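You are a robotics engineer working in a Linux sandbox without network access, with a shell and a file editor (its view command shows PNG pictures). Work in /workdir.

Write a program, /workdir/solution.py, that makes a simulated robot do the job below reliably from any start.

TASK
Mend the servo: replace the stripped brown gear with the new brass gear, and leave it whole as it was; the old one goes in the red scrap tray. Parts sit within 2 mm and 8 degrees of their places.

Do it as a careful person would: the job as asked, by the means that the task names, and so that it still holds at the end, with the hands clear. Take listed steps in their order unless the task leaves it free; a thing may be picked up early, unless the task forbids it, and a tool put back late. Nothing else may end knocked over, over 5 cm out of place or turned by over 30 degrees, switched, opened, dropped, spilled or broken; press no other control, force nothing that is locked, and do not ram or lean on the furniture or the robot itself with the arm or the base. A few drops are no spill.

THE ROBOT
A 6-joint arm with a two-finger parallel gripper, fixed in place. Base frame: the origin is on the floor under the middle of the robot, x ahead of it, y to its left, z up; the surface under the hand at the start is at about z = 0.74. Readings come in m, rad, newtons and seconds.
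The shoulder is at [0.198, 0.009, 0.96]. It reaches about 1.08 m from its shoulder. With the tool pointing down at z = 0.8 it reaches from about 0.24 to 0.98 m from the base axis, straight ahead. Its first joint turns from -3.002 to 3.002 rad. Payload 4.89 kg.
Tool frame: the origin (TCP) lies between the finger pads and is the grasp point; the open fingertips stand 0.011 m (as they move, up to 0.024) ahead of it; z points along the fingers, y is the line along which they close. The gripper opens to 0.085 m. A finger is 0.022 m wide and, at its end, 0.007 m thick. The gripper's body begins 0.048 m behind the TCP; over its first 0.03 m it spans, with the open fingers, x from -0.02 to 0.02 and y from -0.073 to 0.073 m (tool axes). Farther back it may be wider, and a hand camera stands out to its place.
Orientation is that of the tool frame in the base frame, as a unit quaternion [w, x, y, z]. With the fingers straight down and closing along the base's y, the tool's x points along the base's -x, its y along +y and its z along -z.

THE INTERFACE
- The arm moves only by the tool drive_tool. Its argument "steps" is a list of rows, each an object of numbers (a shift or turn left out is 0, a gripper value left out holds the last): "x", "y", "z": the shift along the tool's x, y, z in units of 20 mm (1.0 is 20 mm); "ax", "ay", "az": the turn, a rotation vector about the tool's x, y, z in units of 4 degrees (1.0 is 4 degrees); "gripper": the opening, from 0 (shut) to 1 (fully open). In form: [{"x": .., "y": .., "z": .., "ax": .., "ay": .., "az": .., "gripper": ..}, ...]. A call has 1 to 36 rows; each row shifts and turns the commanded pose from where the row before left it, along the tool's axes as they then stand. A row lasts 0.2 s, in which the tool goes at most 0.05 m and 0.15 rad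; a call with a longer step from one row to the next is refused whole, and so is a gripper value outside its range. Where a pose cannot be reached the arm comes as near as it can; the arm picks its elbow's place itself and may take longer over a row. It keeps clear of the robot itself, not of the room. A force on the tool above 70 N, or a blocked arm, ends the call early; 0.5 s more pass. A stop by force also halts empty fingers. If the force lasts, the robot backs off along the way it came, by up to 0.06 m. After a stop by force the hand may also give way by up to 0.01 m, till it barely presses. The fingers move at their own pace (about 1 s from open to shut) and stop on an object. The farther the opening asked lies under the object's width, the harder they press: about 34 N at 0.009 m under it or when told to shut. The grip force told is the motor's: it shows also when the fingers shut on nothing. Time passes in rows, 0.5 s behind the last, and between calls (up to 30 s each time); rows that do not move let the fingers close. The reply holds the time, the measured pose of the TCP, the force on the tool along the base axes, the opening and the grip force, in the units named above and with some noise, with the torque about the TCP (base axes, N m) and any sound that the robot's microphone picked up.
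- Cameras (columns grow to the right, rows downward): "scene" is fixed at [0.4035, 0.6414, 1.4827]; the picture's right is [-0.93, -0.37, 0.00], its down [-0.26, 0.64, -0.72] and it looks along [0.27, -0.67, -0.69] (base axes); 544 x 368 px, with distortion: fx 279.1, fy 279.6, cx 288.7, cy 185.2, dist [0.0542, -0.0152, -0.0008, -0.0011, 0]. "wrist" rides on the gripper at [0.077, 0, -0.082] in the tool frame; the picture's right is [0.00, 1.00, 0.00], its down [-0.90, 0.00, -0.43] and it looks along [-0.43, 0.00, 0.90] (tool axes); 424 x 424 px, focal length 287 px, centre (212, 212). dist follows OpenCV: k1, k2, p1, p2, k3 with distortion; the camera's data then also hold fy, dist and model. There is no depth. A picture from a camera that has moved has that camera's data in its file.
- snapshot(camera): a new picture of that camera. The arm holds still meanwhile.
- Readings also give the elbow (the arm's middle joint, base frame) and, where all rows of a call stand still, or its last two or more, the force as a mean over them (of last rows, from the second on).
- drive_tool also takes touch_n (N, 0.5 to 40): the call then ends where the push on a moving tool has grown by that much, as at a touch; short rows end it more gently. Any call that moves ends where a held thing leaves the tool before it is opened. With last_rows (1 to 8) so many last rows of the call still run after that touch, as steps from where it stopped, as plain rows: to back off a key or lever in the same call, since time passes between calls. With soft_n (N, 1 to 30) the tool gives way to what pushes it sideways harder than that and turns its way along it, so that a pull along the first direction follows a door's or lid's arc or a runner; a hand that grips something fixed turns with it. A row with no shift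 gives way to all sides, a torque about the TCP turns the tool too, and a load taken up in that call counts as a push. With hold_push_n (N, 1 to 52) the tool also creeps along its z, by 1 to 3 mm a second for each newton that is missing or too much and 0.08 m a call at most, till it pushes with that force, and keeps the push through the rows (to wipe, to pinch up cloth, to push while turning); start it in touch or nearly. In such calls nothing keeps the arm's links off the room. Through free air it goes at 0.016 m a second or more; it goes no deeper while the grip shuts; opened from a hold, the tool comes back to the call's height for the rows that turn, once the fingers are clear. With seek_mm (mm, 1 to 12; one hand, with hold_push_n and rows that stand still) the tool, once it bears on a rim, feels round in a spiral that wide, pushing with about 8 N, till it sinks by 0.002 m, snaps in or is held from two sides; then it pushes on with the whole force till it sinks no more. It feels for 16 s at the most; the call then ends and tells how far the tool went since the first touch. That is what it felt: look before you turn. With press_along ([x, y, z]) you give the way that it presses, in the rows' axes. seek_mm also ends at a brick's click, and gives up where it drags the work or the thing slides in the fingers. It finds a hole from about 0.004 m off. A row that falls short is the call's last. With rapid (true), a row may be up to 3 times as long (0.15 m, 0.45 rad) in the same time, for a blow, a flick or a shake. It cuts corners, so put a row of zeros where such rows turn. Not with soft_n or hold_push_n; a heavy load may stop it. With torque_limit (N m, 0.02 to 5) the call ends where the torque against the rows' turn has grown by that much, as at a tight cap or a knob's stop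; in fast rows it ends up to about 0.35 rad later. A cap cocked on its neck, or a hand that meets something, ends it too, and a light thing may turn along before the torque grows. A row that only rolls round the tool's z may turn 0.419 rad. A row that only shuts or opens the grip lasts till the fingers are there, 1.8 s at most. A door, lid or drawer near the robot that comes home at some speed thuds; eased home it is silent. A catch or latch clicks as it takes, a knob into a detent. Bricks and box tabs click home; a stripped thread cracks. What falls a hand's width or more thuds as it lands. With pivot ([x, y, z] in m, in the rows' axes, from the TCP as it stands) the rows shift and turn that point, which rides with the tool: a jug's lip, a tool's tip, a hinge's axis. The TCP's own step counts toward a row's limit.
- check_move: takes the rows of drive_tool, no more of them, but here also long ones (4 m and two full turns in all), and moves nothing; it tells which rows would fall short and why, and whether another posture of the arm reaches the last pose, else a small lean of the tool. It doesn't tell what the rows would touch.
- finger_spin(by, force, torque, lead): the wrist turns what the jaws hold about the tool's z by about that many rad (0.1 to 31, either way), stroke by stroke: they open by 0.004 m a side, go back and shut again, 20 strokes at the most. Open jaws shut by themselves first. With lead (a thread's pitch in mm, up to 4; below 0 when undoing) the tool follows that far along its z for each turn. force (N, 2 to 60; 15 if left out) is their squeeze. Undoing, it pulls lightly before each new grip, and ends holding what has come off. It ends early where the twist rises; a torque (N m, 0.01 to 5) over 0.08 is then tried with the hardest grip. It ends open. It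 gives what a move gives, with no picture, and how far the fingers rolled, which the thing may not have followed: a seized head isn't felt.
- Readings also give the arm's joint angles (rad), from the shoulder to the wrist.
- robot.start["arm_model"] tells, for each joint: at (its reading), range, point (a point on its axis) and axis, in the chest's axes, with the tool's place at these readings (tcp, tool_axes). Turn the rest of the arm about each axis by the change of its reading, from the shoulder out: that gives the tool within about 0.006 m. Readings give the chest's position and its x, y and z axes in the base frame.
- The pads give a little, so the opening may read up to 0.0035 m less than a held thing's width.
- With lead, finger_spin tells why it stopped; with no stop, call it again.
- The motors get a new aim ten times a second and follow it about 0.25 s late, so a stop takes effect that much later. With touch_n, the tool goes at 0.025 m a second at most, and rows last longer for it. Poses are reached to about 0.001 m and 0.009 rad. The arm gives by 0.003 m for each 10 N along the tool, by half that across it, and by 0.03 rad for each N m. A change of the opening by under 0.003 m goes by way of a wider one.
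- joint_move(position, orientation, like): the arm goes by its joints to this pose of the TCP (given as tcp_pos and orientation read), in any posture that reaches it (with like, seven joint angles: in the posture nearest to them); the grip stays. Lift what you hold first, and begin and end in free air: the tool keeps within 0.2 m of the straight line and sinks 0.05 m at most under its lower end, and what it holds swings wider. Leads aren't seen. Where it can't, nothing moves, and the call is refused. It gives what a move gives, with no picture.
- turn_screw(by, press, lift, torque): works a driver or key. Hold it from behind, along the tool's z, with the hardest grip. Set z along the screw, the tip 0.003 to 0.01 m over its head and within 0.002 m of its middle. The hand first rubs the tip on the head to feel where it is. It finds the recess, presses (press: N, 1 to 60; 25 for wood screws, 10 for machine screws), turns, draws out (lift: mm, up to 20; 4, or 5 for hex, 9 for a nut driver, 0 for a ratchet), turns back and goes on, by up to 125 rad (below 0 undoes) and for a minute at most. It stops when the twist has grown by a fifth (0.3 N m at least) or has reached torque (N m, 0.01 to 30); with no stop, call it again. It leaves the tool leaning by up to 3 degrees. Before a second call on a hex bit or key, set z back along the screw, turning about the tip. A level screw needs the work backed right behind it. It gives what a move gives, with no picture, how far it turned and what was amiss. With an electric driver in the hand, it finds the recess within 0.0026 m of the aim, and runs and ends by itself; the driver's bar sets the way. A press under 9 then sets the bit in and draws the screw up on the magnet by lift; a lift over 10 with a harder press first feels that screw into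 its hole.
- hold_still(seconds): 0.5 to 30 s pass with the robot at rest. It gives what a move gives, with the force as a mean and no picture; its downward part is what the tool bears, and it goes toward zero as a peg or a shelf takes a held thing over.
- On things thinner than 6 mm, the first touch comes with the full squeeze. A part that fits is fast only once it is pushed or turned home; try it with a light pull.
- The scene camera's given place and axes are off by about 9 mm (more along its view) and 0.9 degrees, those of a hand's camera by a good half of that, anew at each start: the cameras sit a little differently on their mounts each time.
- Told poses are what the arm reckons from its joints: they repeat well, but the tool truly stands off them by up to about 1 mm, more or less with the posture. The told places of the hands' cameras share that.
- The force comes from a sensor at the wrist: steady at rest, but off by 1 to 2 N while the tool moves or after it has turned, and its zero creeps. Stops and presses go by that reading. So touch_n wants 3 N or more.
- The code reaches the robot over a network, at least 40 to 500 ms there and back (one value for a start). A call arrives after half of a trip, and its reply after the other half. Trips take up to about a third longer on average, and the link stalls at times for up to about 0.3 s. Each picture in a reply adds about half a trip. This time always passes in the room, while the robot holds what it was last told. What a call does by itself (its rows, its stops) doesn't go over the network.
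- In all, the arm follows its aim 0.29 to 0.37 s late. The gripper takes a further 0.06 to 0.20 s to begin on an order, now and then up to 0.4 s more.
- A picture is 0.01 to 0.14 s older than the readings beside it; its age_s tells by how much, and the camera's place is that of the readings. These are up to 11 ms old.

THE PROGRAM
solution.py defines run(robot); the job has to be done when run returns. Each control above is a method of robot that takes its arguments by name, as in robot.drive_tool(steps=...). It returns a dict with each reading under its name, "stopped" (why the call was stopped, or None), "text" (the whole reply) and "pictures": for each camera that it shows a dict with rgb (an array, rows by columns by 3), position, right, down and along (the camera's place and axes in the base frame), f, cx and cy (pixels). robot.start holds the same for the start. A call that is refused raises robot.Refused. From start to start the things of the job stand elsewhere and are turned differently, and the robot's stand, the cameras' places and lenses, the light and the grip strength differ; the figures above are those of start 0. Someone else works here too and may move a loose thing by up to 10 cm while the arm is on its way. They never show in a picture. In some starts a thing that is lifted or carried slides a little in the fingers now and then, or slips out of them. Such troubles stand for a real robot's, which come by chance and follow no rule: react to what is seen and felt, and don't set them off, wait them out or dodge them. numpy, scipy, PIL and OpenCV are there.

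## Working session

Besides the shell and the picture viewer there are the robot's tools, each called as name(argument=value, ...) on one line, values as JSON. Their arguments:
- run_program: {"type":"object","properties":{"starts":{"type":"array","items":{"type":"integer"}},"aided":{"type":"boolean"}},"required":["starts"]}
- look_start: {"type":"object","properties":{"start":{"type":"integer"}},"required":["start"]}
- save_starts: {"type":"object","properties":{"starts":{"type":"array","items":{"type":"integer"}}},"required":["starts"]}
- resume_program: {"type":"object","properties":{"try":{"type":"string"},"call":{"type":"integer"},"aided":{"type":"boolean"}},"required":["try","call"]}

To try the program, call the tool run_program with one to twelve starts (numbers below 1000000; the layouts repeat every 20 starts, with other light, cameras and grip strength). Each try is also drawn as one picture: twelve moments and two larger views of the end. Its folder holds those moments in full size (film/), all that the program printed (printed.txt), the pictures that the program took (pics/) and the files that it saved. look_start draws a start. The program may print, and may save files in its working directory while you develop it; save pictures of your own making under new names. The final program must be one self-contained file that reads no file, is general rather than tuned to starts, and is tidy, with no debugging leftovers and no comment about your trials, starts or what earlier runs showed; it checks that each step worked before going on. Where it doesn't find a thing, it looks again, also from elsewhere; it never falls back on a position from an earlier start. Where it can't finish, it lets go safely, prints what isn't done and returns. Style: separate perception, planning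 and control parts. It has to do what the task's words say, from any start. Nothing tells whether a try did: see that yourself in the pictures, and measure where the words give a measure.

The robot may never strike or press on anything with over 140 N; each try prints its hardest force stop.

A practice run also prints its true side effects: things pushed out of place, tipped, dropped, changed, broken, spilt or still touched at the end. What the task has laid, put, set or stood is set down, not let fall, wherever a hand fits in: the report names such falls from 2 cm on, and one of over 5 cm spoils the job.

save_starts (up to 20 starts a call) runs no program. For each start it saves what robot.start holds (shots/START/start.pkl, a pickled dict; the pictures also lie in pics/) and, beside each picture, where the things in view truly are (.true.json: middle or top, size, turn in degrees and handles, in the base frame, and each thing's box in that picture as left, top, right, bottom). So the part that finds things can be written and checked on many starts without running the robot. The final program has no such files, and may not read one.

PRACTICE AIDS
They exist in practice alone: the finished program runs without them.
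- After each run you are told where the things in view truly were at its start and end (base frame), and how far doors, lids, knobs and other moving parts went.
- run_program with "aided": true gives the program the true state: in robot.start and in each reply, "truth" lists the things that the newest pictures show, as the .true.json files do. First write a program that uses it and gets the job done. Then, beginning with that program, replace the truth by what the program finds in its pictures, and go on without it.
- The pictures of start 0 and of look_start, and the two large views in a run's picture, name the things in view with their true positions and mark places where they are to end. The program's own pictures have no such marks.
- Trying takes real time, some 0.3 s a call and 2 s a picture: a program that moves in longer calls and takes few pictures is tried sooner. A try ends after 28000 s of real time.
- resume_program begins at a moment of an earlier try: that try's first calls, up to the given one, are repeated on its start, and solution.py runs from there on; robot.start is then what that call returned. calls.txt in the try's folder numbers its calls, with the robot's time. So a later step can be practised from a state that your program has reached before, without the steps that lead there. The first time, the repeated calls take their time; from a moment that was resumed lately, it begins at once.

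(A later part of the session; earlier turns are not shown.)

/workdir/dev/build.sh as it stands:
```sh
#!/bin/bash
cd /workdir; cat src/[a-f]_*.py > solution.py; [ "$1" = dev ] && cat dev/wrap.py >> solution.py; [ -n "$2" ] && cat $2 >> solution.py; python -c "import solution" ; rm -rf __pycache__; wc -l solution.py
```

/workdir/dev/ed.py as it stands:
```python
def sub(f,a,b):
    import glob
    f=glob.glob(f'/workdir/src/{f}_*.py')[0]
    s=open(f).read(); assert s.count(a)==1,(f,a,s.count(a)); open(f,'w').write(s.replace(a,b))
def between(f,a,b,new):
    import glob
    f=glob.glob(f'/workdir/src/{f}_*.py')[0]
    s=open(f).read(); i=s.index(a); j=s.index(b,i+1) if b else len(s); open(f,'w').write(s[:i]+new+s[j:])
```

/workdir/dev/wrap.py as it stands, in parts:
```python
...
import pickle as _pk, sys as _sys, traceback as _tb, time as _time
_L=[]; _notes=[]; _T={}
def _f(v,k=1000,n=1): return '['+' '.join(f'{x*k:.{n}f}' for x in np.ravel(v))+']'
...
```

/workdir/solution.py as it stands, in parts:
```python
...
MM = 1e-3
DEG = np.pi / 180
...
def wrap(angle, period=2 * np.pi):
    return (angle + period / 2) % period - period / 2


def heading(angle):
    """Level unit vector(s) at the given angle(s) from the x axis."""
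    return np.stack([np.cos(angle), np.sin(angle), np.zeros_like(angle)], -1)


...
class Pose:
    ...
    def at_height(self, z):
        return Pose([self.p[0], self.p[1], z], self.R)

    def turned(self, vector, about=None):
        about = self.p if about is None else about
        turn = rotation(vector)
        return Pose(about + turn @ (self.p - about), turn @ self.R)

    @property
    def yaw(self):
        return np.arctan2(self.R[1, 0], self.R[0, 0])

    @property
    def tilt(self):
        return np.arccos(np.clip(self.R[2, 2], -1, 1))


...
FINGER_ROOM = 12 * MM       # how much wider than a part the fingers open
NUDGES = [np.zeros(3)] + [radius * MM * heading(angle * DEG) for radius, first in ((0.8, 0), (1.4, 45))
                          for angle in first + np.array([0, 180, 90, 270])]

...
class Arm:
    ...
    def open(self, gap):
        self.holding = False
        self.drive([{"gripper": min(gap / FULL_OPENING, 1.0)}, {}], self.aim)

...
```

```bash
cd /workdir && for r in 024_start1 024_start37; do grep -n -A16 "> insert" runs/$r/log.txt | cut -c1-200 | grep -v "^--" | grep -v " n[0-9]* .*F\[.*\] g[0-9.]*  $" | head -50; done; ls runs/024_start1; cat runs/024_start1/*.json 2>/dev/null | head -c 1500
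```

```text
349:  > insert(brass gear, [-0.002 -0.000 0.000])
350-    273.1 n7 [646.0 -360.4 854.3]@57.6/0.1 F[-0.2 5.6 2.0] g8.1   |brass [647 -359 831]@160.0/0
352-    = trim [-0.1 -0.3 -0.8] -> [-0.0 -0.2 -0.6] in 1
353-      276.1 n4t [646.0 -360.4 849.5]@57.7/0.1 F[0.7 -0.2 -0.3] g8.1   |brass [647 -359 827]@160.0/0
354-    = lower(0.8501) -> True
355-      278.1 n28t [646.2 -360.3 846.2]@57.6/0.1 F[-1.2 0.2 0.3] g8.1 stopped in row 7: TOUCH  |brass [647 -359 823]@160.0/0
359-    = press(0.8281, 3.5000) -> 0.8462
360-      286.7 n3 [645.7 -361.2 831.2]@57.6/0.5 F[-1.1 -0.3 1.8] g8.1 stopped in row 3: it sank and bears again, or is held from two sides  |brass [647 -360 808]@161.0/1
361-    = seek(3.5000) -> 0.8312
362-  = insert(brass gear, [-0.002 -0.000 0.000]) -> True
363-  > let_go()
427:  > insert(output gear, [-0.002 -0.000 0.000])
428-    329.8 n6 [656.3 -344.9 862.8]@57.7/0.3 F[0.3 -0.1 -0.7] g9.7   |output [657 -345 838]@-122.0/0 |bearing [656 -345 835]@-122.0/0
431-    = trim [0.4 -0.3 0.5] -> [-0.2 0.2 0.5] in 2
432-      334.3 n4t [655.7 -344.3 857.8]@57.7/0.5 F[0.8 -0.3 -0.0] g9.7   |output [656 -344 834]@-122.0/0 |bearing [656 -344 830]@-122.0/0
433-    = lower(0.8573) -> True
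434-      336.2 n22t [656.0 -344.4 854.4]@57.7/0.5 F[-0.2 0.0 0.2] g9.7 stopped in row 7: TOUCH  |output [656 -344 830]@-122.0/0 |bearing [656 -344 827]@-122.0/0
438-    = press(0.8403, 3.5000) -> 0.8544
439-      344.1 n3 [655.8 -345.5 843.8]@57.8/0.4 F[-0.5 -0.3 1.8] g9.7 stopped in row 3: it sank and bears again, or is held from two sides  |output [656 -346 820]@-122.0/1 |bearing [656 -346 816]@-12
440-    = seek(3.5000) -> 0.8438
441-  = insert(output gear, [-0.002 -0.000 0.000]) -> True
442-  > let_go()
505:  > insert(cover, [0.000 0.002 0.000])
506-    386.6 n6 [649.2 -360.3 866.9]@57.9/0.1 F[0.4 -0.2 -0.2] g34.0   |gear [649 -361 853]@-122.0/0
514-    = trim [0.6 0.1 0.2] -> [0.4 0.2 -0.3] in 7
515-      399.8 n10t [649.0 -360.3 837.6]@57.6/0.2 F[-0.0 -0.2 0.3] g34.0   |gear [649 -360 824]@-122.0/0
516-    = lower(0.8377) -> True
517-      403.9 n24t [649.1 -360.1 826.8]@57.6/0.0 F[0.3 0.0 0.0] g34.0 stopped in row 18: TOUCH  |output [656 -346 820]@-122.0/2 |bearing [656 -346 816]@-122.0/2 |gear [649 -360 813]@-122.0/0
589:  > insert(wheel, [-0.001 0.001 0.000])
590-    459.5 n6 [658.2 -344.6 864.1]@72.8/0.2 F[0.4 0.1 -0.2] g28.9   |servo [658 -345 844]@-122.0/0
592-    = trim [0.5 0.3 -0.2] -> [0.1 -0.2 -0.2] in 1
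593-      462.5 n4t [657.6 -345.2 859.0]@72.9/0.1 F[-0.0 -0.2 0.1] g28.9   |servo [658 -346 839]@-122.0/0
594-    = lower(0.8593) -> True
595-      464.5 n17t [657.8 -345.3 856.1]@72.9/0.1 F[0.1 0.0 0.7] g28.9 stopped in row 7: TOUCH  |servo [658 -346 836]@-122.0/0
600-    = press(0.8463, 5.5000) -> 0.8560
601-      476.4 n3 [655.7 -344.9 849.1]@72.9/0.5 F[0.3 -0.0 4.8] g28.9 stopped in row 3: it sank and bears again, or is held from two sides snap |servo [656 -346 829]@-122.0/0
602-    = seek(5.5000) -> 0.8491
603-  = insert(wheel, [-0.001 0.001 0.000]) -> True
604-  > let_go()
354:  > insert(brass gear, [0.000 0.002 0.000])
355-    316.6 n7 [275.7 510.5 855.8]@-169.6/0.3 F[-0.8 1.1 1.0] g8.3   |brass [274 510 832]@-72.0/0
361-    = trim [-0.1 -1.0 0.1] -> [0.1 0.0 0.1] in 5
362-      327.0 n4t [276.4 511.5 850.9]@-169.8/0.1 F[0.4 -0.1 0.4] g8.3   |brass [275 511 827]@-72.0/0
363-    = lower(0.8507) -> True
364-      329.3 n28t [276.2 511.7 847.0]@-169.8/0.1 F[0.3 0.0 0.0] g8.3 stopped in row 7: TOUCH  |brass [275 511 823]@-72.0/0
368-    = press(0.8287, 3.5000) -> 0.8470
369-      338.9 n3 [276.5 510.5 832.0]@-169.7/0.6 F[-0.2 -1.0 1.9] g8.3 stopped in row 3: it sank and bears again, or is held from two sides  |brass [275 509 808]@-72.0/1
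370-    = seek(3.5000) -> 0.8320
436:  > insert(output gear, [0.001 0.001 0.000])
437-    389.8 n6 [257.9 507.7 861.9]@-170.1/0.0 F[0.2 1.1 -0.2] g9.6   |output [259 507 837]@10.0/0 |bearing [259 507 834]@10.0/0
438-    = trim [0.1 0.1 -0.5] -> [0.1 0.1 -0.5] in 0
439-      391.6 n4t [257.9 507.7 856.8]@-170.1/0.0 F[-0.0 -0.5 -0.9] g9.6   |output [259 507 832]@10.0/0 |bearing [259 507 829]@10.0/0
440-    = lower(0.8574) -> True
441-      393.5 n22t [257.7 507.6 854.0]@-170.1/0.1 F[-0.7 -0.2 0.7] g9.6 stopped in row 6: TOUCH  |output [259 507 829]@10.0/0 |bearing [259 507 826]@10.0/0
445-    = press(0.8404, 3.5000) -> 0.8531
446-      401.4 n3 [257.0 506.8 844.0]@-170.1/0.7 F[-1.2 0.0 1.9] g9.6 stopped in row 3: it sank and bears again, or is held from two sides  |output [258 506 820]@10.0/0 |bearing [258 506 816]@10.0/0
447-    = seek(3.5000) -> 0.8440
448-  = insert(output gear, [0.001 0.001 0.000]) -> True
449-  > let_go()
452-  = let_go() -> None
511:  > insert(cover, [-0.000 -0.002 0.000])
512-    448.9 n6 [272.8 507.0 867.8]@-170.1/0.3 F[-0.8 0.1 0.1] g34.1   |gear [273 506 853]@10.0/0
513-    450.6 n4 [273.7 508.0 867.5]@-170.2/0.2 F[-0.8 0.1 0.3] g34.1   |gear [274 508 853]@10.0/0
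516-    = trim [-0.1 -0.8 0.2] -> [0.3 0.1 -0.3] in 3
517-      457.0 n10t [273.2 507.8 838.3]@-170.2/0.2 F[0.7 -0.4 -0.6] g34.1   |gear [274 507 824]@10.0/0
518-    = lower(0.8386) -> True
519-      461.1 n24t [273.5 508.0 827.7]@-170.2/0.2 F[-0.2 -0.2 0.5] g34.1 stopped in row 16: TOUCH  |gear [274 507 813]@10.0/0
524-    = press(0.8196, 5.5000) -> 0.8270
525-      472.7 n3 [273.0 509.4 822.5]@-171.3/0.3 F[-0.2 0.8 5.0] g34.1 stopped in row 3: it sank and bears again, or is held from two sides snap |gear [273 509 808]@9.0/0
526-    = seek(5.5000) -> 0.8225
527-  = insert(cover, [-0.000 -0.002 0.000]) -> True
588:  > insert(wheel, [-0.001 0.001 0.000])
589-    518.0 n6 [255.8 508.0 864.3]@-155.2/0.2 F[0.4 0.5 -0.2] g28.9   |servo [256 507 844]@10.0/0
592-    = trim [-0.2 0.6 -0.0] -> [-0.1 0.3 -0.2] in 2
593-      523.1 n4t [256.1 507.8 859.1]@-155.0/0.2 F[-0.2 -0.7 0.3] g28.9   |servo [256 507 839]@10.0/0
594-    = lower(0.8593) -> True
595-      525.3 n17t [256.1 508.1 856.7]@-155.0/0.2 F[-0.8 0.5 -0.1] g28.9 stopped in row 7: TOUCH  |servo [256 507 836]@10.0/0
597-      528.3 n3 [256.7 507.6 856.4]@-155.0/0.3 F[-0.5 0.5 4.6] g28.9   |output [258 506 820]@10.0/2
600-    = press(0.8463, 5.5000) -> 0.8565
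601-      538.6 n3 [257.8 506.6 849.2]@-155.0/0.3 F[-0.2 0.2 4.1] g28.9 stopped in row 3: it sank and bears again, or is held from two sides snap |servo [258 506 829]@10.0/0
602-    = seek(5.5000) -> 0.8492
603-  = insert(wheel, [-0.001 0.001 0.000]) -> True
604-  > let_go()
calls.txt
film
film.png
log.txt
pics
pics.pkl
printed.txt
solution.py
```

View /workdir/runs/024_start37/film.png

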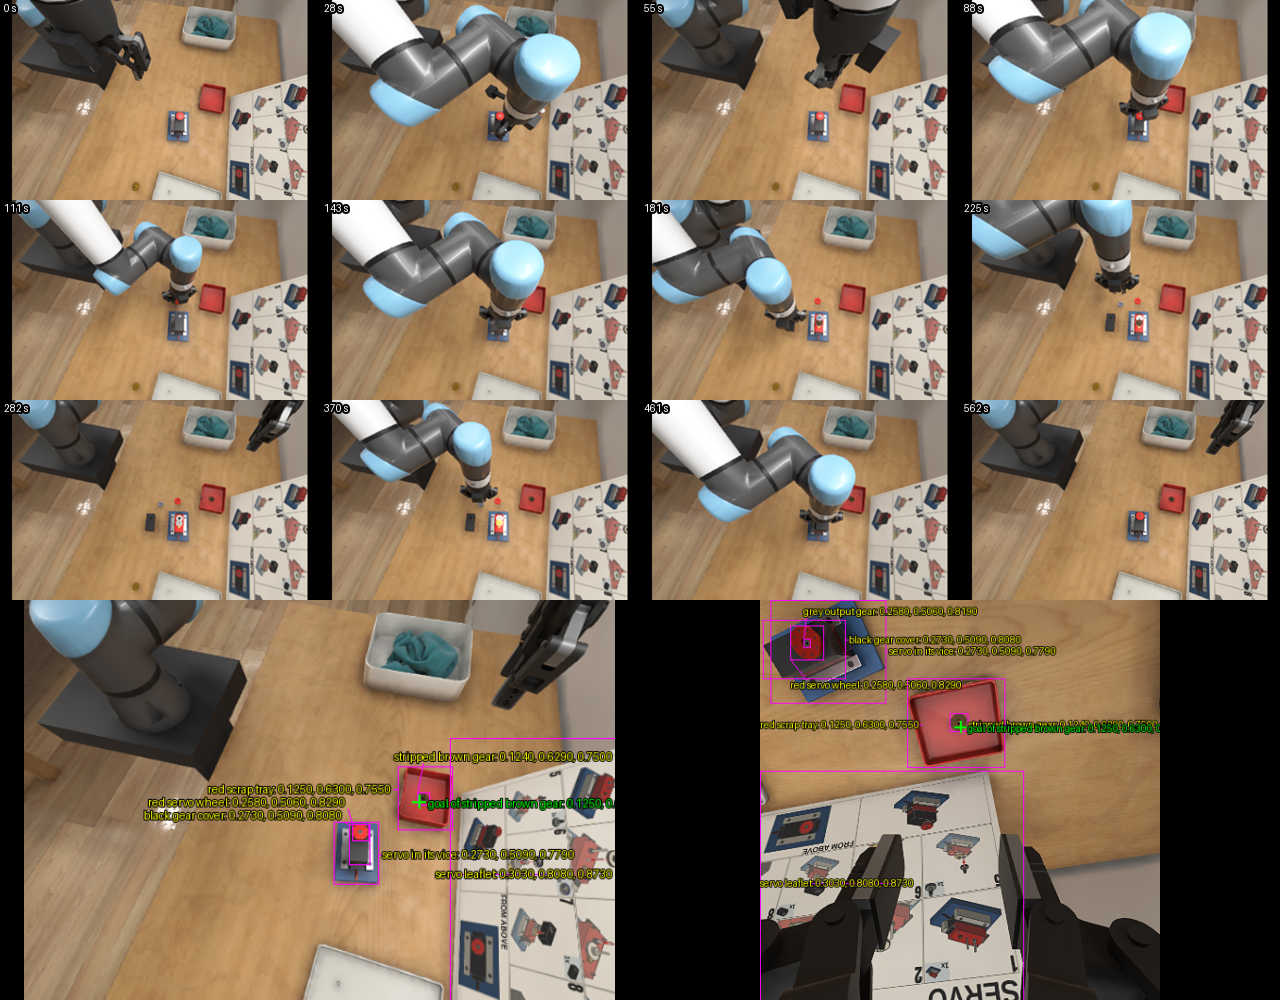

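```bash
cd /workdir && python - <<'E'
exec(open('dev/ed.py').read())
sub('a','''
    @property
    def tilt(self):
        return np.arccos(np.clip(self.R[2, 2], -1, 1))
''','')
s=open('dev/wrap.py').read()
s=s.replace("_L=[]; _notes=[]","Pose.tilt=property(lambda s: np.arccos(np.clip(s.R[2,2],-1,1)))\n_L=[]; _notes=[]")
open('dev/wrap.py','w').write(s)
sub('d','''NUDGES = [np.zeros(3)] + [radius * MM * heading(angle * DEG) for radius, first in ((0.8, 0), (1.4, 45))
                          for angle in first + np.array([0, 180, 90, 270])]''','''NUDGES = [np.zeros(3), *MM * heading(np.array([0, 180, 90, 270]) * DEG)]    # of the aim, for each try at a seat''')
E
dev/build.sh; awk 'length>120' solution.py; python -m pyflakes solution.py 2>&1 | head; python -m pycodestyle --max-line-length=120 solution.py 2>&1 | head
python - <<'E'
import ast,re
s=open('/workdir/solution.py').read(); t=ast.parse(s)
names=set()
for n in ast.walk(t):
    if isinstance(n,(ast.FunctionDef,ast.ClassDef)): names.add(n.name)
    if isinstance(n,ast.Name) and isinstance(n.ctx,ast.Store): names.add(n.id)
    if isinstance(n,ast.Attribute) and isinstance(n.ctx,ast.Store): names.add(n.attr)
print([n for n in names if len(re.findall(r'\b'+n+r'\b',s))<2])
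E
wc -l src/*
```

```text
1209 solution.py
python3.13: No module named pyflakes
python3.13: No module named pycodestyle
['run', '__matmul__']
  182 src/a_geometry.py
  112 src/b_things.py
  295 src/c_perception.py
  109 src/d_planning.py
  133 src/e_control.py
  378 src/f_job.py
 1209 total
```

run_program(starts=[1044,2145,3246,4347,5448,6549,7650,8751,9852,10953,12054,13155])

```text
start 1044: the program ran to its end; ended at 528 s after 281 calls; force stops 0; side effects: none; picture: runs/025_start1044/film.png
truly, at the start (base frame, m): servo in its vice middle [0.407, 0.586, 0.779], turned -19.0 degrees; new brass gear middle [0.637, 0.499, 0.75], turned 0.0 degrees; black gear cover middle [0.407, 0.586, 0.808], turned -19.0 degrees; red servo wheel middle [0.392, 0.591, 0.829], turned -19.0 degrees; scrap tray top [0.205, 0.572, 0.744], turned 13.0 degrees
truly, at the end (base frame, m): servo in its vice middle [0.407, 0.586, 0.779], turned -19.0 degrees; black gear cover middle [0.407, 0.586, 0.808], turned -19.0 degrees; red servo wheel middle [0.392, 0.591, 0.829], turned -20.0 degrees; stripped brown gear middle [0.205, 0.573, 0.75], turned 70.0 degrees; scrap tray top [0.205, 0.572, 0.744], turned 13.0 degrees; red scrap tray middle [0.205, 0.572, 0.755], turned 13.0 degrees; servo leaflet middle [0.426, 0.8, 0.873], turned 2.0 degrees
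The servo is mended and the brown gear is in the scrap tray.

start 2145: the program ran to its end; ended at 478 s after 274 calls; force stops 0; side effects: none; picture: runs/025_start2145/film.png
truly, at the start (base frame, m): servo in its vice middle [0.578, -0.268, 0.779], turned -78.0 degrees; new brass gear middle [0.673, -0.438, 0.746], turned 174.0 degrees; black gear cover middle [0.578, -0.268, 0.808], turned -78.0 degrees; red servo wheel middle [0.575, -0.252, 0.829], turned -78.0 degrees; scrap tray top [0.712, -0.238, 0.744], turned 175.0 degrees; red scrap tray middle [0.712, -0.238, 0.755], turned 175.0 degrees; teal junior t-shirt middle [0.666, 0.249, 0.778], its own corners (two of the hem, then the upper outer ends) [[0.659, 0.226, 0.773], [0.692, 0.247, 0.746], [0.607, 0.273, 0.745], [0.762, 0.31, 0.745]], the middle of its top edge [0.681, 0.319, 0.746], 17% lying open; white laundry tub middle [0.66, 0.26, 0.775], turned 0.0 degrees
truly, at the end (base frame, m): servo in its vice middle [0.578, -0.268, 0.779], turned -78.0 degrees; grey output gear middle [0.575, -0.252, 0.819], turned -78.0 degrees; black gear cover middle [0.578, -0.268, 0.808], turned -78.0 degrees; red servo wheel middle [0.575, -0.252, 0.829], turned -78.0 degrees; stripped brown gear middle [0.712, -0.238, 0.75], turned -18.0 degrees; scrap tray top [0.712, -0.238, 0.744], turned 175.0 degrees; red scrap tray middle [0.712, -0.238, 0.755], turned 175.0 degrees; servo leaflet middle [0.914, -0.332, 0.873], turned -89.0 degrees
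The servo is mended and the brown gear is in the scrap tray.

start 3246: the program ran to its end; ended at 661 s after 362 calls; force stops 0; side effects: none; picture: runs/025_start3246/film.png
truly, at the start (base frame, m): servo in its vice middle [0.323, 0.546, 0.779], turned 7.0 degrees; new brass gear middle [0.629, 0.498, 0.75], turned 100.0 degrees; black gear cover middle [0.323, 0.546, 0.808], turned 7.0 degrees; red servo wheel middle [0.307, 0.544, 0.829], turned 7.0 degrees; scrap tray top [0.162, 0.589, 0.744], turned 20.0 degrees; red scrap tray middle [0.162, 0.589, 0.755], turned 20.0 degrees; teal junior t-shirt middle [-0.199, 0.566, 0.778], its own corners (two of the hem, then the upper outer ends) [[-0.176, 0.559, 0.773], [-0.197, 0.592, 0.746], [-0.223, 0.507, 0.745], [-0.259, 0.662, 0.745]], the middle of its top edge [-0.268, 0.581, 0.746], 17% lying open; white laundry tub middle [-0.21, 0.56, 0.775], turned 90.0 degrees
truly, at the end (base frame, m): servo in its vice middle [0.323, 0.546, 0.779], turned 7.0 degrees; grey output gear middle [0.307, 0.544, 0.819], turned 7.0 degrees; black gear cover middle [0.323, 0.546, 0.808], turned 8.0 degrees; red servo wheel middle [0.307, 0.544, 0.829], turned 7.0 degrees; stripped brown gear middle [0.161, 0.589, 0.75], turned 75.0 degrees; scrap tray top [0.162, 0.589, 0.744], turned 20.0 degrees; red scrap tray middle [0.162, 0.589, 0.755], turned 20.0 degrees; servo leaflet middle [0.332, 0.803, 0.873], turned 0.0 degrees
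The servo is mended and the brown gear is in the scrap tray.

start 4347: the program ran to its end; ended at 612 s after 307 calls; force stops 0; side effects: none; picture: runs/025_start4347/film.png
truly, at the start (base frame, m): servo in its vice middle [0.338, 0.6, 0.779], turned -25.0 degrees; new brass gear middle [0.543, 0.601, 0.75], turned -113.0 degrees; black gear cover middle [0.338, 0.6, 0.808], turned -25.0 degrees; red servo wheel middle [0.323, 0.607, 0.829], turned -25.0 degrees; white servo tray middle [0.606, 0.572, 0.749], turned -3.0 degrees
truly, at the end (base frame, m): servo in its vice middle [0.337, 0.6, 0.779], turned -25.0 degrees; grey output gear middle [0.323, 0.607, 0.819], turned -38.0 degrees; black gear cover middle [0.337, 0.6, 0.808], turned -25.0 degrees; red servo wheel middle [0.323, 0.607, 0.829], turned -25.0 degrees; stripped brown gear middle [0.187, 0.617, 0.75], turned 73.0 degrees; scrap tray top [0.186, 0.618, 0.744], turned 0.0 degrees; red scrap tray middle [0.186, 0.618, 0.755], turned 0.0 degrees; servo leaflet middle [0.424, 0.802, 0.873], turned 1.0 degrees
The servo is mended and the brown gear is in the scrap tray.

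start 5448: the program ran to its end; ended at 541 s after 289 calls; force stops 0; side effects: none; picture: runs/025_start5448/film.png
truly, at the start (base frame, m): servo in its vice middle [0.248, 0.634, 0.779], turned -8.0 degrees; new brass gear middle [0.327, 0.509, 0.746], turned -57.0 degrees; black gear cover middle [0.248, 0.634, 0.808], turned -8.0 degrees; red servo wheel middle [0.232, 0.636, 0.829], turned -8.0 degrees; scrap tray top [0.295, 0.379, 0.744], turned 90.0 degrees; teal junior t-shirt middle [-0.249, 0.566, 0.778], its own corners (two of the hem, then the upper outer ends) [[-0.226, 0.559, 0.773], [-0.247, 0.592, 0.746], [-0.273, 0.507, 0.745], [-0.309, 0.662, 0.745]], the middle of its top edge [-0.318, 0.581, 0.746], 17% lying open; white laundry tub middle [-0.26, 0.56, 0.775], turned 90.0 degrees; servo leaflet middle [0.248, 0.82, 0.873], turned 0.0 degrees
truly, at the end (base frame, m): servo in its vice middle [0.248, 0.634, 0.779], turned -8.0 degrees; black gear cover middle [0.248, 0.634, 0.808], turned -8.0 degrees; red servo wheel middle [0.232, 0.636, 0.829], turned -8.0 degrees; stripped brown gear middle [0.296, 0.379, 0.75], turned 52.0 degrees; scrap tray top [0.295, 0.379, 0.744], turned 90.0 degrees; red scrap tray middle [0.295, 0.379, 0.755], turned 90.0 degrees
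The servo is mended and the brown gear is in the scrap tray.

start 6549: the program ran to its end; ended at 506 s after 273 calls; force stops 0; side effects: none; picture: runs/025_start6549/film.png
truly, at the start (base frame, m): servo in its vice middle [0.677, -0.277, 0.779], turned -85.0 degrees; new brass gear middle [0.631, -0.472, 0.75], turned -48.0 degrees; black gear cover middle [0.677, -0.277, 0.808], turned -85.0 degrees; red servo wheel middle [0.676, -0.261, 0.829], turned -85.0 degrees; scrap tray top [0.7, -0.097, 0.744], turned -80.0 degrees; red scrap tray middle [0.7, -0.097, 0.755], turned -80.0 degrees; white servo tray middle [0.652, -0.517, 0.749], turned -95.0 degrees; servo leaflet middle [0.907, -0.2, 0.873], turned -90.0 degrees
truly, at the end (base frame, m): servo in its vice middle [0.677, -0.277, 0.779], turned -85.0 degrees; black gear cover middle [0.677, -0.277, 0.808], turned -85.0 degrees; red servo wheel middle [0.676, -0.261, 0.829], turned -86.0 degrees; stripped brown gear middle [0.699, -0.098, 0.75], turned -8.0 degrees; scrap tray top [0.7, -0.097, 0.744], turned -80.0 degrees; red scrap tray middle [0.7, -0.097, 0.755], turned -80.0 degrees; servo leaflet middle [0.907, -0.2, 0.873], turned -90.0 degrees
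The servo is mended and the brown gear is in the scrap tray.

start 7650: the program ran to its end; ended at 592 s after 307 calls; force stops 0; side effects: none; picture: runs/025_start7650/film.png
truly, at the start (base frame, m): servo in its vice middle [0.372, 0.566, 0.779], turned -41.0 degrees; new brass gear middle [0.533, 0.416, 0.746], turned -163.0 degrees; black gear cover middle [0.372, 0.566, 0.808], turned -41.0 degrees; red servo wheel middle [0.36, 0.576, 0.829], turned -41.0 degrees; scrap tray top [0.152, 0.566, 0.744], turned 16.0 degrees; teal junior t-shirt middle [-0.199, 0.566, 0.778], its own corners (two of the hem, then the upper outer ends) [[-0.176, 0.559, 0.773], [-0.197, 0.592, 0.746], [-0.223, 0.507, 0.745], [-0.259, 0.662, 0.745]], the middle of its top edge [-0.268, 0.581, 0.746], 17% lying open; white laundry tub middle [-0.21, 0.56, 0.775], turned 90.0 degrees; red scrap tray middle [0.152, 0.566, 0.755], turned 16.0 degrees
truly, at the end (base frame, m): servo in its vice middle [0.372, 0.566, 0.779], turned -41.0 degrees; black gear cover middle [0.372, 0.566, 0.808], turned -41.0 degrees; red servo wheel middle [0.36, 0.576, 0.829], turned -40.0 degrees; stripped brown gear middle [0.152, 0.567, 0.75], turned 75.0 degrees; scrap tray top [0.152, 0.566, 0.744], turned 16.0 degrees; red scrap tray middle [0.152, 0.566, 0.755], turned 16.0 degrees; servo leaflet middle [0.315, 0.819, 0.873], turned 1.0 degrees
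The servo is mended and the brown gear is in the scrap tray.

start 8751: the program ran to its end; ended at 482 s after 284 calls; force stops 0; side effects: none; picture: runs/025_start8751/film.png
truly, at the start (base frame, m): servo in its vice middle [0.534, -0.283, 0.779], turned -48.0 degrees; new brass gear middle [0.665, -0.228, 0.746], turned 177.0 degrees; grey output gear middle [0.523, -0.271, 0.819], turned -48.0 degrees; black gear cover middle [0.534, -0.283, 0.808], turned -48.0 degrees; red servo wheel middle [0.523, -0.271, 0.829], turned -48.0 degrees; scrap tray top [0.603, -0.067, 0.744], turned -84.0 degrees; red scrap tray middle [0.603, -0.067, 0.755], turned -84.0 degrees; servo leaflet middle [0.85, -0.268, 0.873], turned -93.0 degrees
truly, at the end (base frame, m): servo in its vice middle [0.533, -0.283, 0.779], turned -48.0 degrees; grey output gear middle [0.523, -0.271, 0.819], turned -47.0 degrees; black gear cover middle [0.533, -0.283, 0.808], turned -48.0 degrees; red servo wheel middle [0.523, -0.271, 0.829], turned -48.0 degrees; stripped brown gear middle [0.604, -0.067, 0.75], turned -6.0 degrees; scrap tray top [0.603, -0.067, 0.744], turned -84.0 degrees; red scrap tray middle [0.603, -0.067, 0.755], turned -84.0 degrees; servo leaflet middle [0.85, -0.268, 0.873], turned -93.0 degrees
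The servo is mended and the brown gear is in the scrap tray.

start 9852: the program ran to its end; ended at 602 s after 282 calls; force stops 0; side effects: none; picture: runs/025_start9852/film.png
truly, at the start (base frame, m): servo in its vice middle [0.661, -0.272, 0.779], turned -108.0 degrees; new brass gear middle [0.663, -0.154, 0.746], turned -43.0 degrees; black gear cover middle [0.661, -0.272, 0.808], turned -108.0 degrees; red servo wheel middle [0.666, -0.257, 0.829], turned -108.0 degrees; scrap tray top [0.776, -0.096, 0.744], turned -103.0 degrees; red scrap tray middle [0.776, -0.096, 0.755], turned -103.0 degrees
truly, at the end (base frame, m): servo in its vice middle [0.661, -0.272, 0.779], turned -108.0 degrees; grey output gear middle [0.666, -0.257, 0.819], turned -108.0 degrees; black gear cover middle [0.661, -0.272, 0.808], turned -108.0 degrees; red servo wheel middle [0.666, -0.257, 0.829], turned -107.0 degrees; stripped brown gear middle [0.776, -0.096, 0.75], turned -7.0 degrees; scrap tray top [0.776, -0.096, 0.744], turned -103.0 degrees; red scrap tray middle [0.776, -0.096, 0.755], turned -103.0 degrees; servo leaflet middle [0.962, -0.299, 0.873], turned -88.0 degrees
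The servo is mended and the brown gear is in the scrap tray.

start 10953: the program ran to its end; ended at 493 s after 280 calls; force stops 0; side effects: none; picture: runs/025_start10953/film.png
truly, at the start (base frame, m): servo in its vice middle [0.634, -0.299, 0.779], turned -115.0 degrees; black gear cover middle [0.634, -0.299, 0.808], turned -115.0 degrees; red servo wheel middle [0.64, -0.285, 0.829], turned -115.0 degrees; scrap tray top [0.625, -0.132, 0.744], turned -113.0 degrees; red scrap tray middle [0.625, -0.132, 0.755], turned -113.0 degrees; teal junior t-shirt middle [0.616, 0.249, 0.778], its own corners (two of the hem, then the upper outer ends) [[0.609, 0.226, 0.773], [0.642, 0.247, 0.746], [0.557, 0.273, 0.745], [0.712, 0.31, 0.745]], the middle of its top edge [0.631, 0.319, 0.746], 17% lying open; white laundry tub middle [0.61, 0.26, 0.775], turned 0.0 degrees; servo leaflet middle [0.856, -0.245, 0.873], turned -89.0 degrees
truly, at the end (base frame, m): servo in its vice middle [0.634, -0.299, 0.779], turned -115.0 degrees; black gear cover middle [0.634, -0.299, 0.808], turned -114.0 degrees; red servo wheel middle [0.64, -0.284, 0.829], turned -115.0 degrees; stripped brown gear middle [0.624, -0.132, 0.75], turned -12.0 degrees; scrap tray top [0.625, -0.132, 0.744], turned -113.0 degrees; red scrap tray middle [0.625, -0.132, 0.755], turned -113.0 degrees; servo leaflet middle [0.856, -0.245, 0.873], turned -89.0 degrees
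The servo is mended and the brown gear is in the scrap tray.

start 12054: the program ran to its end; ended at 608 s after 287 calls; force stops 0; side effects: none; picture: runs/025_start12054/film.png
truly, at the start (base frame, m): servo in its vice middle [0.605, -0.206, 0.779], turned -75.0 degrees; new brass gear middle [0.579, -0.374, 0.746], turned 14.0 degrees; black gear cover middle [0.605, -0.206, 0.808], turned -75.0 degrees; red servo wheel middle [0.6, -0.19, 0.829], turned -75.0 degrees; scrap tray top [0.681, -0.043, 0.744], turned -82.0 degrees
truly, at the end (base frame, m): servo in its vice middle [0.604, -0.206, 0.779], turned -75.0 degrees; grey output gear middle [0.6, -0.19, 0.819], turned -75.0 degrees; black gear cover middle [0.604, -0.206, 0.808], turned -75.0 degrees; red servo wheel middle [0.6, -0.19, 0.829], turned -75.0 degrees; stripped brown gear middle [0.681, -0.043, 0.75], turned -3.0 degrees; scrap tray top [0.681, -0.043, 0.744], turned -82.0 degrees; red scrap tray middle [0.681, -0.043, 0.755], turned -82.0 degrees; servo leaflet middle [0.903, -0.254, 0.873], turned -86.0 degrees
The servo is mended and the brown gear is in the scrap tray.

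start 13155: the program ran to its end; ended at 517 s after 272 calls; force stops 0; side effects: none; picture: runs/025_start13155/film.png
truly, at the start (base frame, m): servo in its vice middle [0.526, -0.296, 0.779], turned -84.0 degrees; new brass gear middle [0.635, -0.374, 0.746], turned 135.0 degrees; black gear cover middle [0.526, -0.296, 0.808], turned -84.0 degrees; red servo wheel middle [0.525, -0.28, 0.829], turned -84.0 degrees; scrap tray top [0.66, -0.269, 0.744], turned -13.0 degrees; red scrap tray middle [0.66, -0.269, 0.755], turned -13.0 degrees
truly, at the end (base frame, m): servo in its vice middle [0.526, -0.296, 0.779], turned -84.0 degrees; grey output gear middle [0.525, -0.28, 0.819], turned -84.0 degrees; black gear cover middle [0.526, -0.296, 0.808], turned -84.0 degrees; red servo wheel middle [0.525, -0.28, 0.829], turned -84.0 degrees; stripped brown gear middle [0.66, -0.268, 0.75], turned -22.0 degrees; scrap tray top [0.66, -0.269, 0.744], turned -13.0 degrees; servo leaflet middle [0.849, -0.256, 0.873], turned -91.0 degrees; red scrap tray middle [0.66, -0.269, 0.755], turned -13.0 degrees; white servo tray middle [0.607, -0.532, 0.749], turned -89.0 degrees
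The servo is mended and the brown gear is in the scrap tray.
```

```bash
cd /workdir && ls runs/025_start4347 runs/025_start4347/pics | head -20; ls runs/025_start4347/pics | wc -l; ls runs/025_start3246/pics | wc -l; head -5 runs/025_start4347/calls.txt | cut -c1-300; for r in runs/025_*; do echo $r $(ls $r/pics/*wrist.png | wc -l); done
```

```text
runs/025_start4347:
calls.txt
film
film.png
pics
printed.txt
solution.py

runs/025_start4347/pics:
000_scene.json
000_scene.png
000_wrist.json
000_wrist.png
004_wrist.json
004_wrist.png
006_wrist.json
006_wrist.png
009_wrist.json
009_wrist.png
011_wrist.json
122
136
1 1.5 s drive_tool
2 5.0 s drive_tool
3 5.3 s snapshot
4 8.3 s drive_tool
5 8.6 s snapshot
runs/025_start1044 57
runs/025_start10953 57
runs/025_start12054 57
runs/025_start13155 57
runs/025_start2145 57
runs/025_start3246 67
runs/025_start4347 60
runs/025_start5448 60
runs/025_start6549 57
runs/025_start7650 63
runs/025_start8751 57
runs/025_start9852 57
```

```bash
cd /workdir && cat > dev/sheet.py <<'E'
import sys,glob,cv2,numpy as np
fs=sorted(glob.glob(f'/workdir/runs/{sys.argv[1]}/pics/*wrist.png'))[int(sys.argv[2]):int(sys.argv[3])]
S=200; ims=[]
for f in fs:
    im=cv2.resize(cv2.imread(f),(S,S),interpolation=cv2.INTER_AREA); cv2.putText(im,f.split('/')[-1][:3],(2,14),0,0.5,(0,255,0),1); ims.append(im)
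while len(ims)%8: ims.append(ims[0]*0)
cv2.imwrite('/tmp/sheet_%s.png'%sys.argv[1],np.vstack([np.hstack(ims[i:i+8]) for i in range(0,len(ims),8)]))
E
python dev/sheet.py 025_start4347 20 60; python dev/sheet.py 025_start3246 19 67
```

```text
(no output)
```

View /tmp/sheet_025_start4347.png

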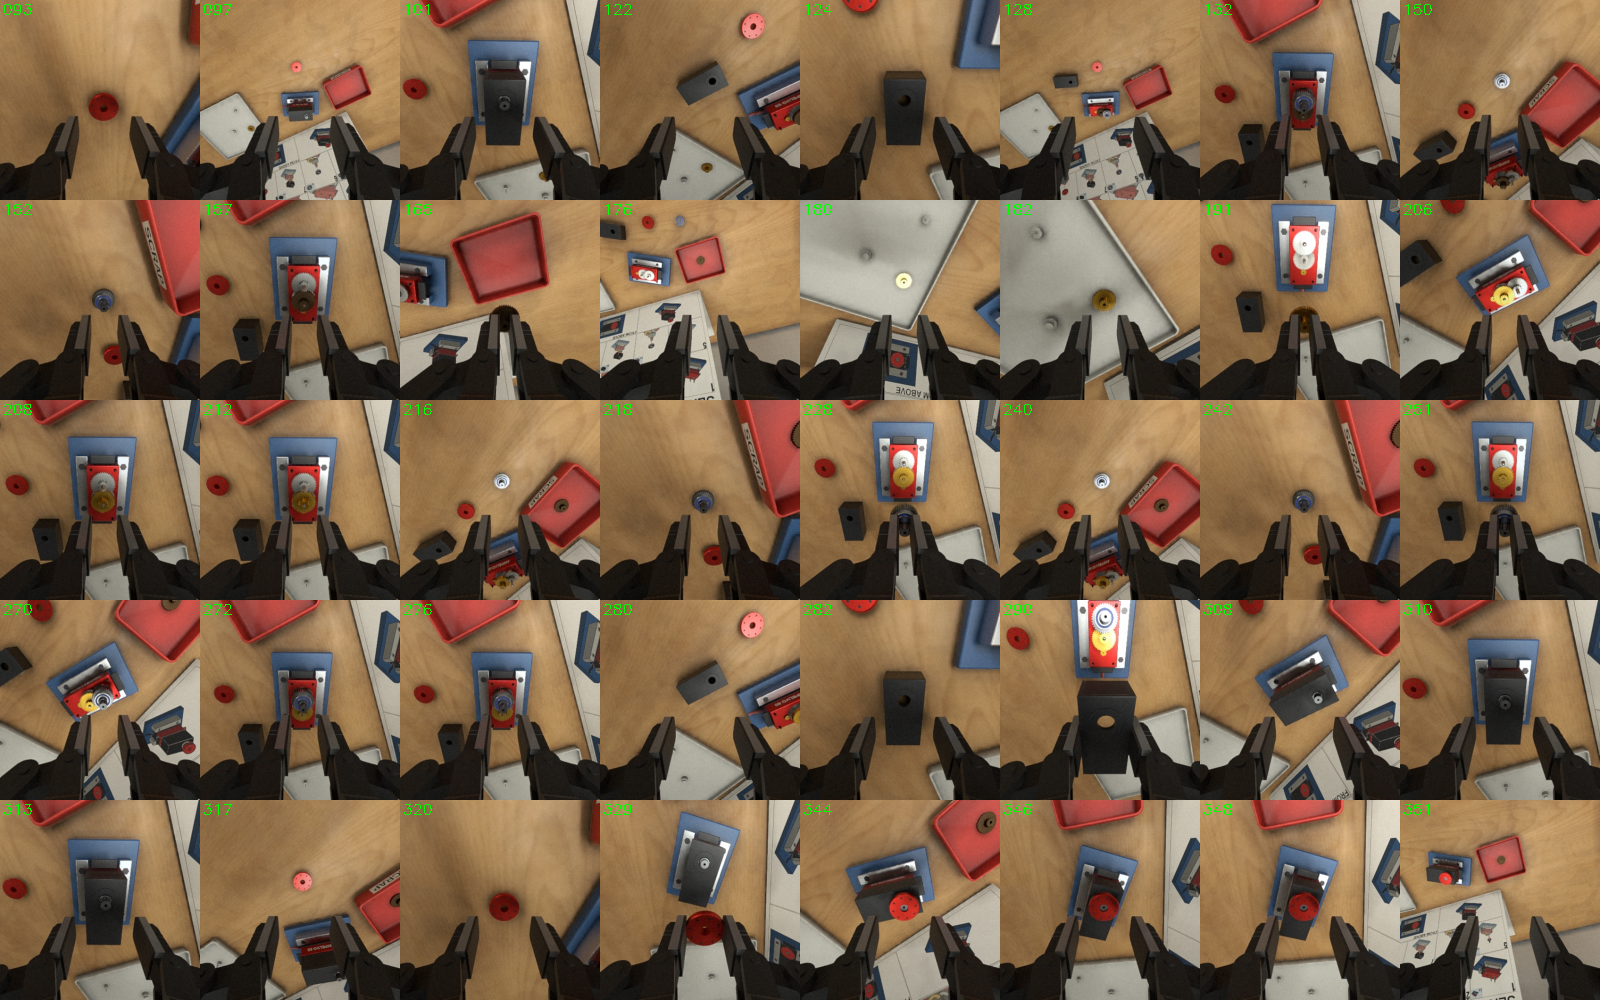

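View /tmp/sheet_025_start3246.png

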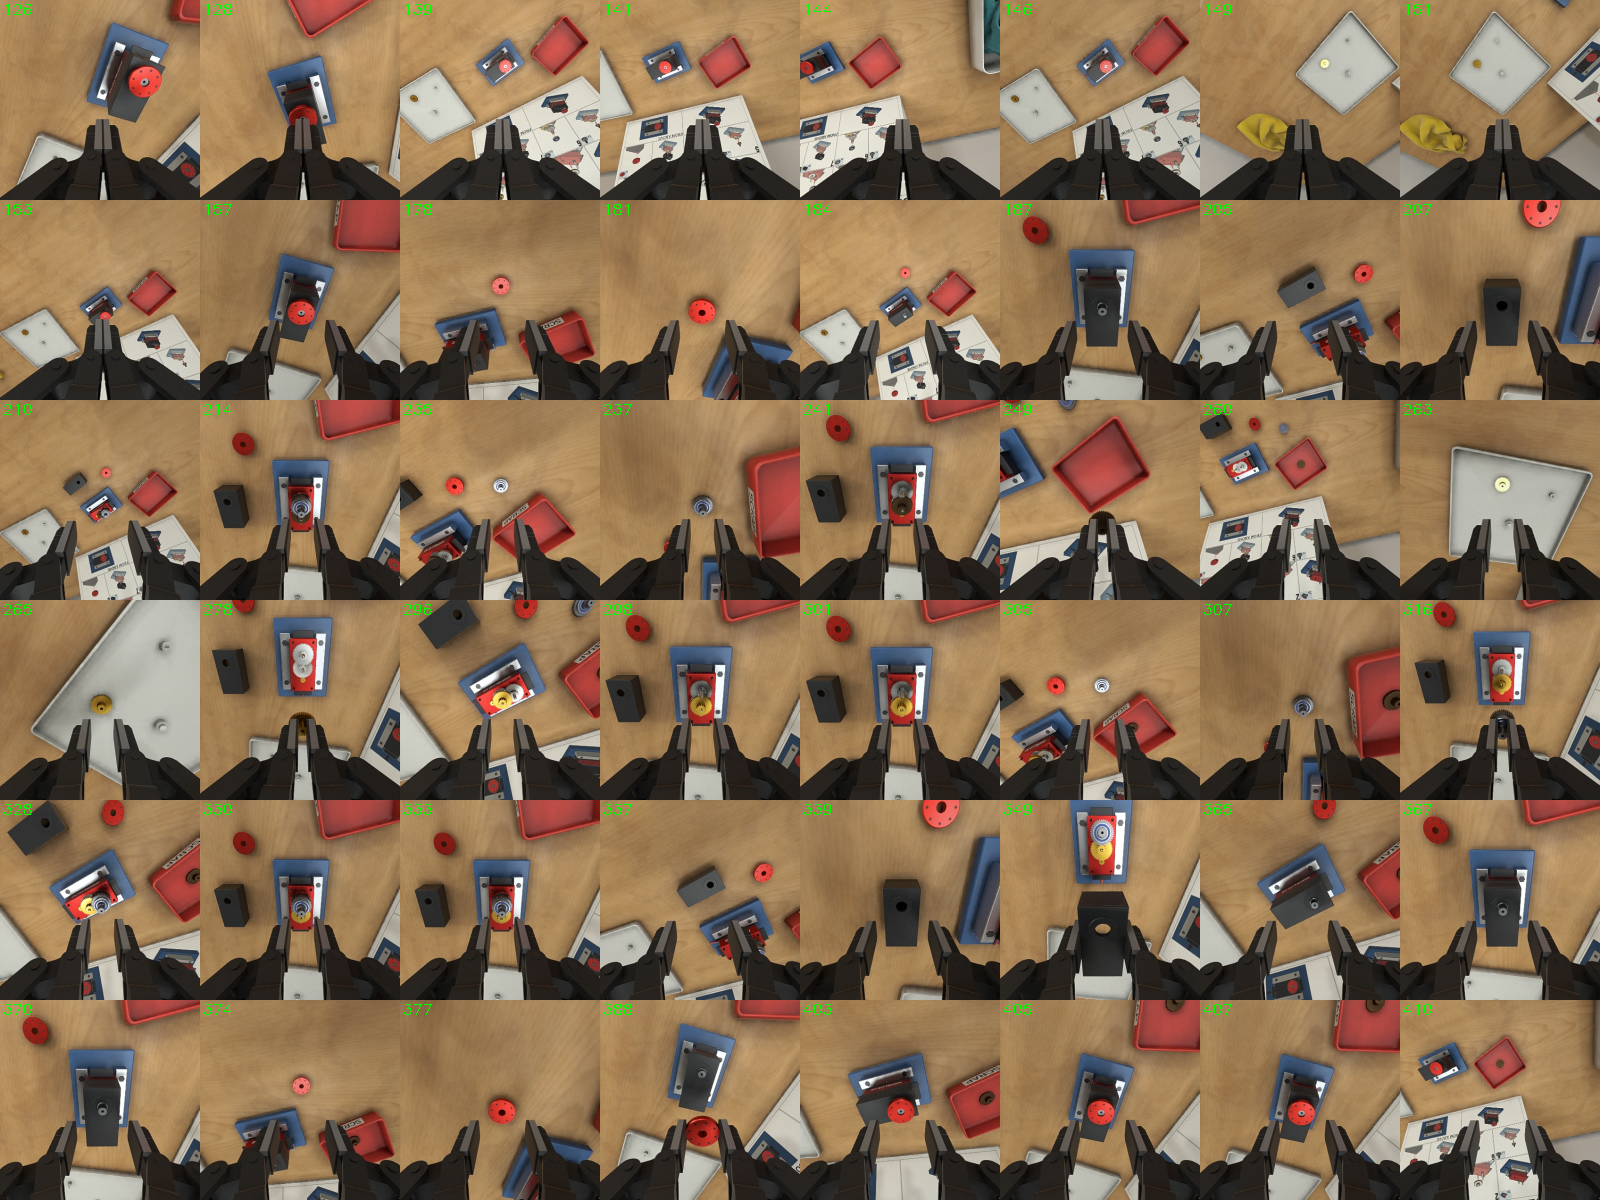

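```bash
cd /workdir && cp solution.py dev/final_v1.py && dev/build.sh dev
```

```text
1310 solution.py
```

run_program(starts=[3246,4347,5448,7650], aided=true)

```text
start 3246: the program ran to its end; ended at 705 s after 385 calls; force stops 0; side effects: none; picture: runs/026_start3246/film.png
truly, at the start (base frame, m): servo in its vice middle [0.323, 0.546, 0.779], turned 7.0 degrees; new brass gear middle [0.629, 0.498, 0.75], turned 100.0 degrees; black gear cover middle [0.323, 0.546, 0.808], turned 7.0 degrees; red servo wheel middle [0.307, 0.544, 0.829], turned 7.0 degrees; scrap tray top [0.162, 0.589, 0.744], turned 20.0 degrees; red scrap tray middle [0.162, 0.589, 0.755], turned 20.0 degrees; teal junior t-shirt middle [-0.199, 0.566, 0.778], its own corners (two of the hem, then the upper outer ends) [[-0.176, 0.559, 0.773], [-0.197, 0.592, 0.746], [-0.223, 0.507, 0.745], [-0.259, 0.662, 0.745]], the middle of its top edge [-0.268, 0.581, 0.746], 17% lying open; white laundry tub middle [-0.21, 0.56, 0.775], turned 90.0 degrees
truly, at the end (base frame, m): servo in its vice middle [0.323, 0.546, 0.779], turned 7.0 degrees; grey output gear middle [0.307, 0.544, 0.819], turned 7.0 degrees; black gear cover middle [0.323, 0.546, 0.808], turned 7.0 degrees; red servo wheel middle [0.307, 0.544, 0.829], turned 8.0 degrees; stripped brown gear middle [0.161, 0.589, 0.75], turned 75.0 degrees; scrap tray top [0.162, 0.589, 0.744], turned 20.0 degrees; red scrap tray middle [0.162, 0.589, 0.755], turned 20.0 degrees; servo leaflet middle [0.332, 0.803, 0.873], turned 0.0 degrees
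The servo is mended and the brown gear is in the scrap tray.
TRUTH ok; 71 pics cpu 15; press(); feel_height(); measure(wheel)

start 4347: the program ran to its end; ended at 587 s after 297 calls; force stops 0; side effects: none; picture: runs/026_start4347/film.png
truly, at the start (base frame, m): servo in its vice middle [0.338, 0.6, 0.779], turned -25.0 degrees; new brass gear middle [0.543, 0.601, 0.75], turned -113.0 degrees; black gear cover middle [0.338, 0.6, 0.808], turned -25.0 degrees; red servo wheel middle [0.323, 0.607, 0.829], turned -25.0 degrees; white servo tray middle [0.606, 0.572, 0.749], turned -3.0 degrees
truly, at the end (base frame, m): servo in its vice middle [0.337, 0.6, 0.779], turned -25.0 degrees; grey output gear middle [0.323, 0.607, 0.819], turned -25.0 degrees; black gear cover middle [0.337, 0.6, 0.808], turned -25.0 degrees; red servo wheel middle [0.323, 0.607, 0.829], turned -25.0 degrees; stripped brown gear middle [0.186, 0.617, 0.75], turned 73.0 degrees; scrap tray top [0.186, 0.618, 0.744], turned 0.0 degrees; red scrap tray middle [0.186, 0.618, 0.755], turned 0.0 degrees; servo leaflet middle [0.424, 0.802, 0.873], turned 1.0 degrees
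The servo is mended and the brown gear is in the scrap tray.
TRUTH ok; 56 pics cpu 11;

start 5448: the program ran to its end; ended at 519 s after 277 calls; force stops 0; side effects: none; picture: runs/026_start5448/film.png
truly, at the start (base frame, m): servo in its vice middle [0.248, 0.634, 0.779], turned -8.0 degrees; new brass gear middle [0.327, 0.509, 0.746], turned -57.0 degrees; black gear cover middle [0.248, 0.634, 0.808], turned -8.0 degrees; red servo wheel middle [0.232, 0.636, 0.829], turned -8.0 degrees; scrap tray top [0.295, 0.379, 0.744], turned 90.0 degrees; teal junior t-shirt middle [-0.249, 0.566, 0.778], its own corners (two of the hem, then the upper outer ends) [[-0.226, 0.559, 0.773], [-0.247, 0.592, 0.746], [-0.273, 0.507, 0.745], [-0.309, 0.662, 0.745]], the middle of its top edge [-0.318, 0.581, 0.746], 17% lying open; white laundry tub middle [-0.26, 0.56, 0.775], turned 90.0 degrees; servo leaflet middle [0.248, 0.82, 0.873], turned 0.0 degrees
truly, at the end (base frame, m): servo in its vice middle [0.248, 0.634, 0.779], turned -8.0 degrees; black gear cover middle [0.248, 0.634, 0.808], turned -8.0 degrees; red servo wheel middle [0.232, 0.636, 0.829], turned -8.0 degrees; stripped brown gear middle [0.295, 0.379, 0.75], turned 52.0 degrees; scrap tray top [0.295, 0.379, 0.744], turned 90.0 degrees; red scrap tray middle [0.295, 0.379, 0.755], turned 90.0 degrees
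The servo is mended and the brown gear is in the scrap tray.
TRUTH ok; 59 pics cpu 15;

start 7650: the program ran to its end; ended at 565 s after 287 calls; force stops 0; side effects: none; picture: runs/026_start7650/film.png
truly, at the start (base frame, m): servo in its vice middle [0.372, 0.566, 0.779], turned -41.0 degrees; new brass gear middle [0.533, 0.416, 0.746], turned -163.0 degrees; black gear cover middle [0.372, 0.566, 0.808], turned -41.0 degrees; red servo wheel middle [0.36, 0.576, 0.829], turned -41.0 degrees; scrap tray top [0.152, 0.566, 0.744], turned 16.0 degrees; teal junior t-shirt middle [-0.199, 0.566, 0.778], its own corners (two of the hem, then the upper outer ends) [[-0.176, 0.559, 0.773], [-0.197, 0.592, 0.746], [-0.223, 0.507, 0.745], [-0.259, 0.662, 0.745]], the middle of its top edge [-0.268, 0.581, 0.746], 17% lying open; white laundry tub middle [-0.21, 0.56, 0.775], turned 90.0 degrees; red scrap tray middle [0.152, 0.566, 0.755], turned 16.0 degrees
truly, at the end (base frame, m): servo in its vice middle [0.372, 0.566, 0.779], turned -41.0 degrees; black gear cover middle [0.372, 0.566, 0.808], turned -41.0 degrees; red servo wheel middle [0.36, 0.577, 0.829], turned -41.0 degrees; stripped brown gear middle [0.152, 0.567, 0.75], turned 75.0 degrees; scrap tray top [0.152, 0.566, 0.744], turned 16.0 degrees; red scrap tray middle [0.152, 0.566, 0.755], turned 16.0 degrees; servo leaflet middle [0.315, 0.819, 0.873], turned 1.0 degrees
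The servo is mended and the brown gear is in the scrap tray.
TRUTH ok; 62 pics cpu 15; measure(wheel)
```

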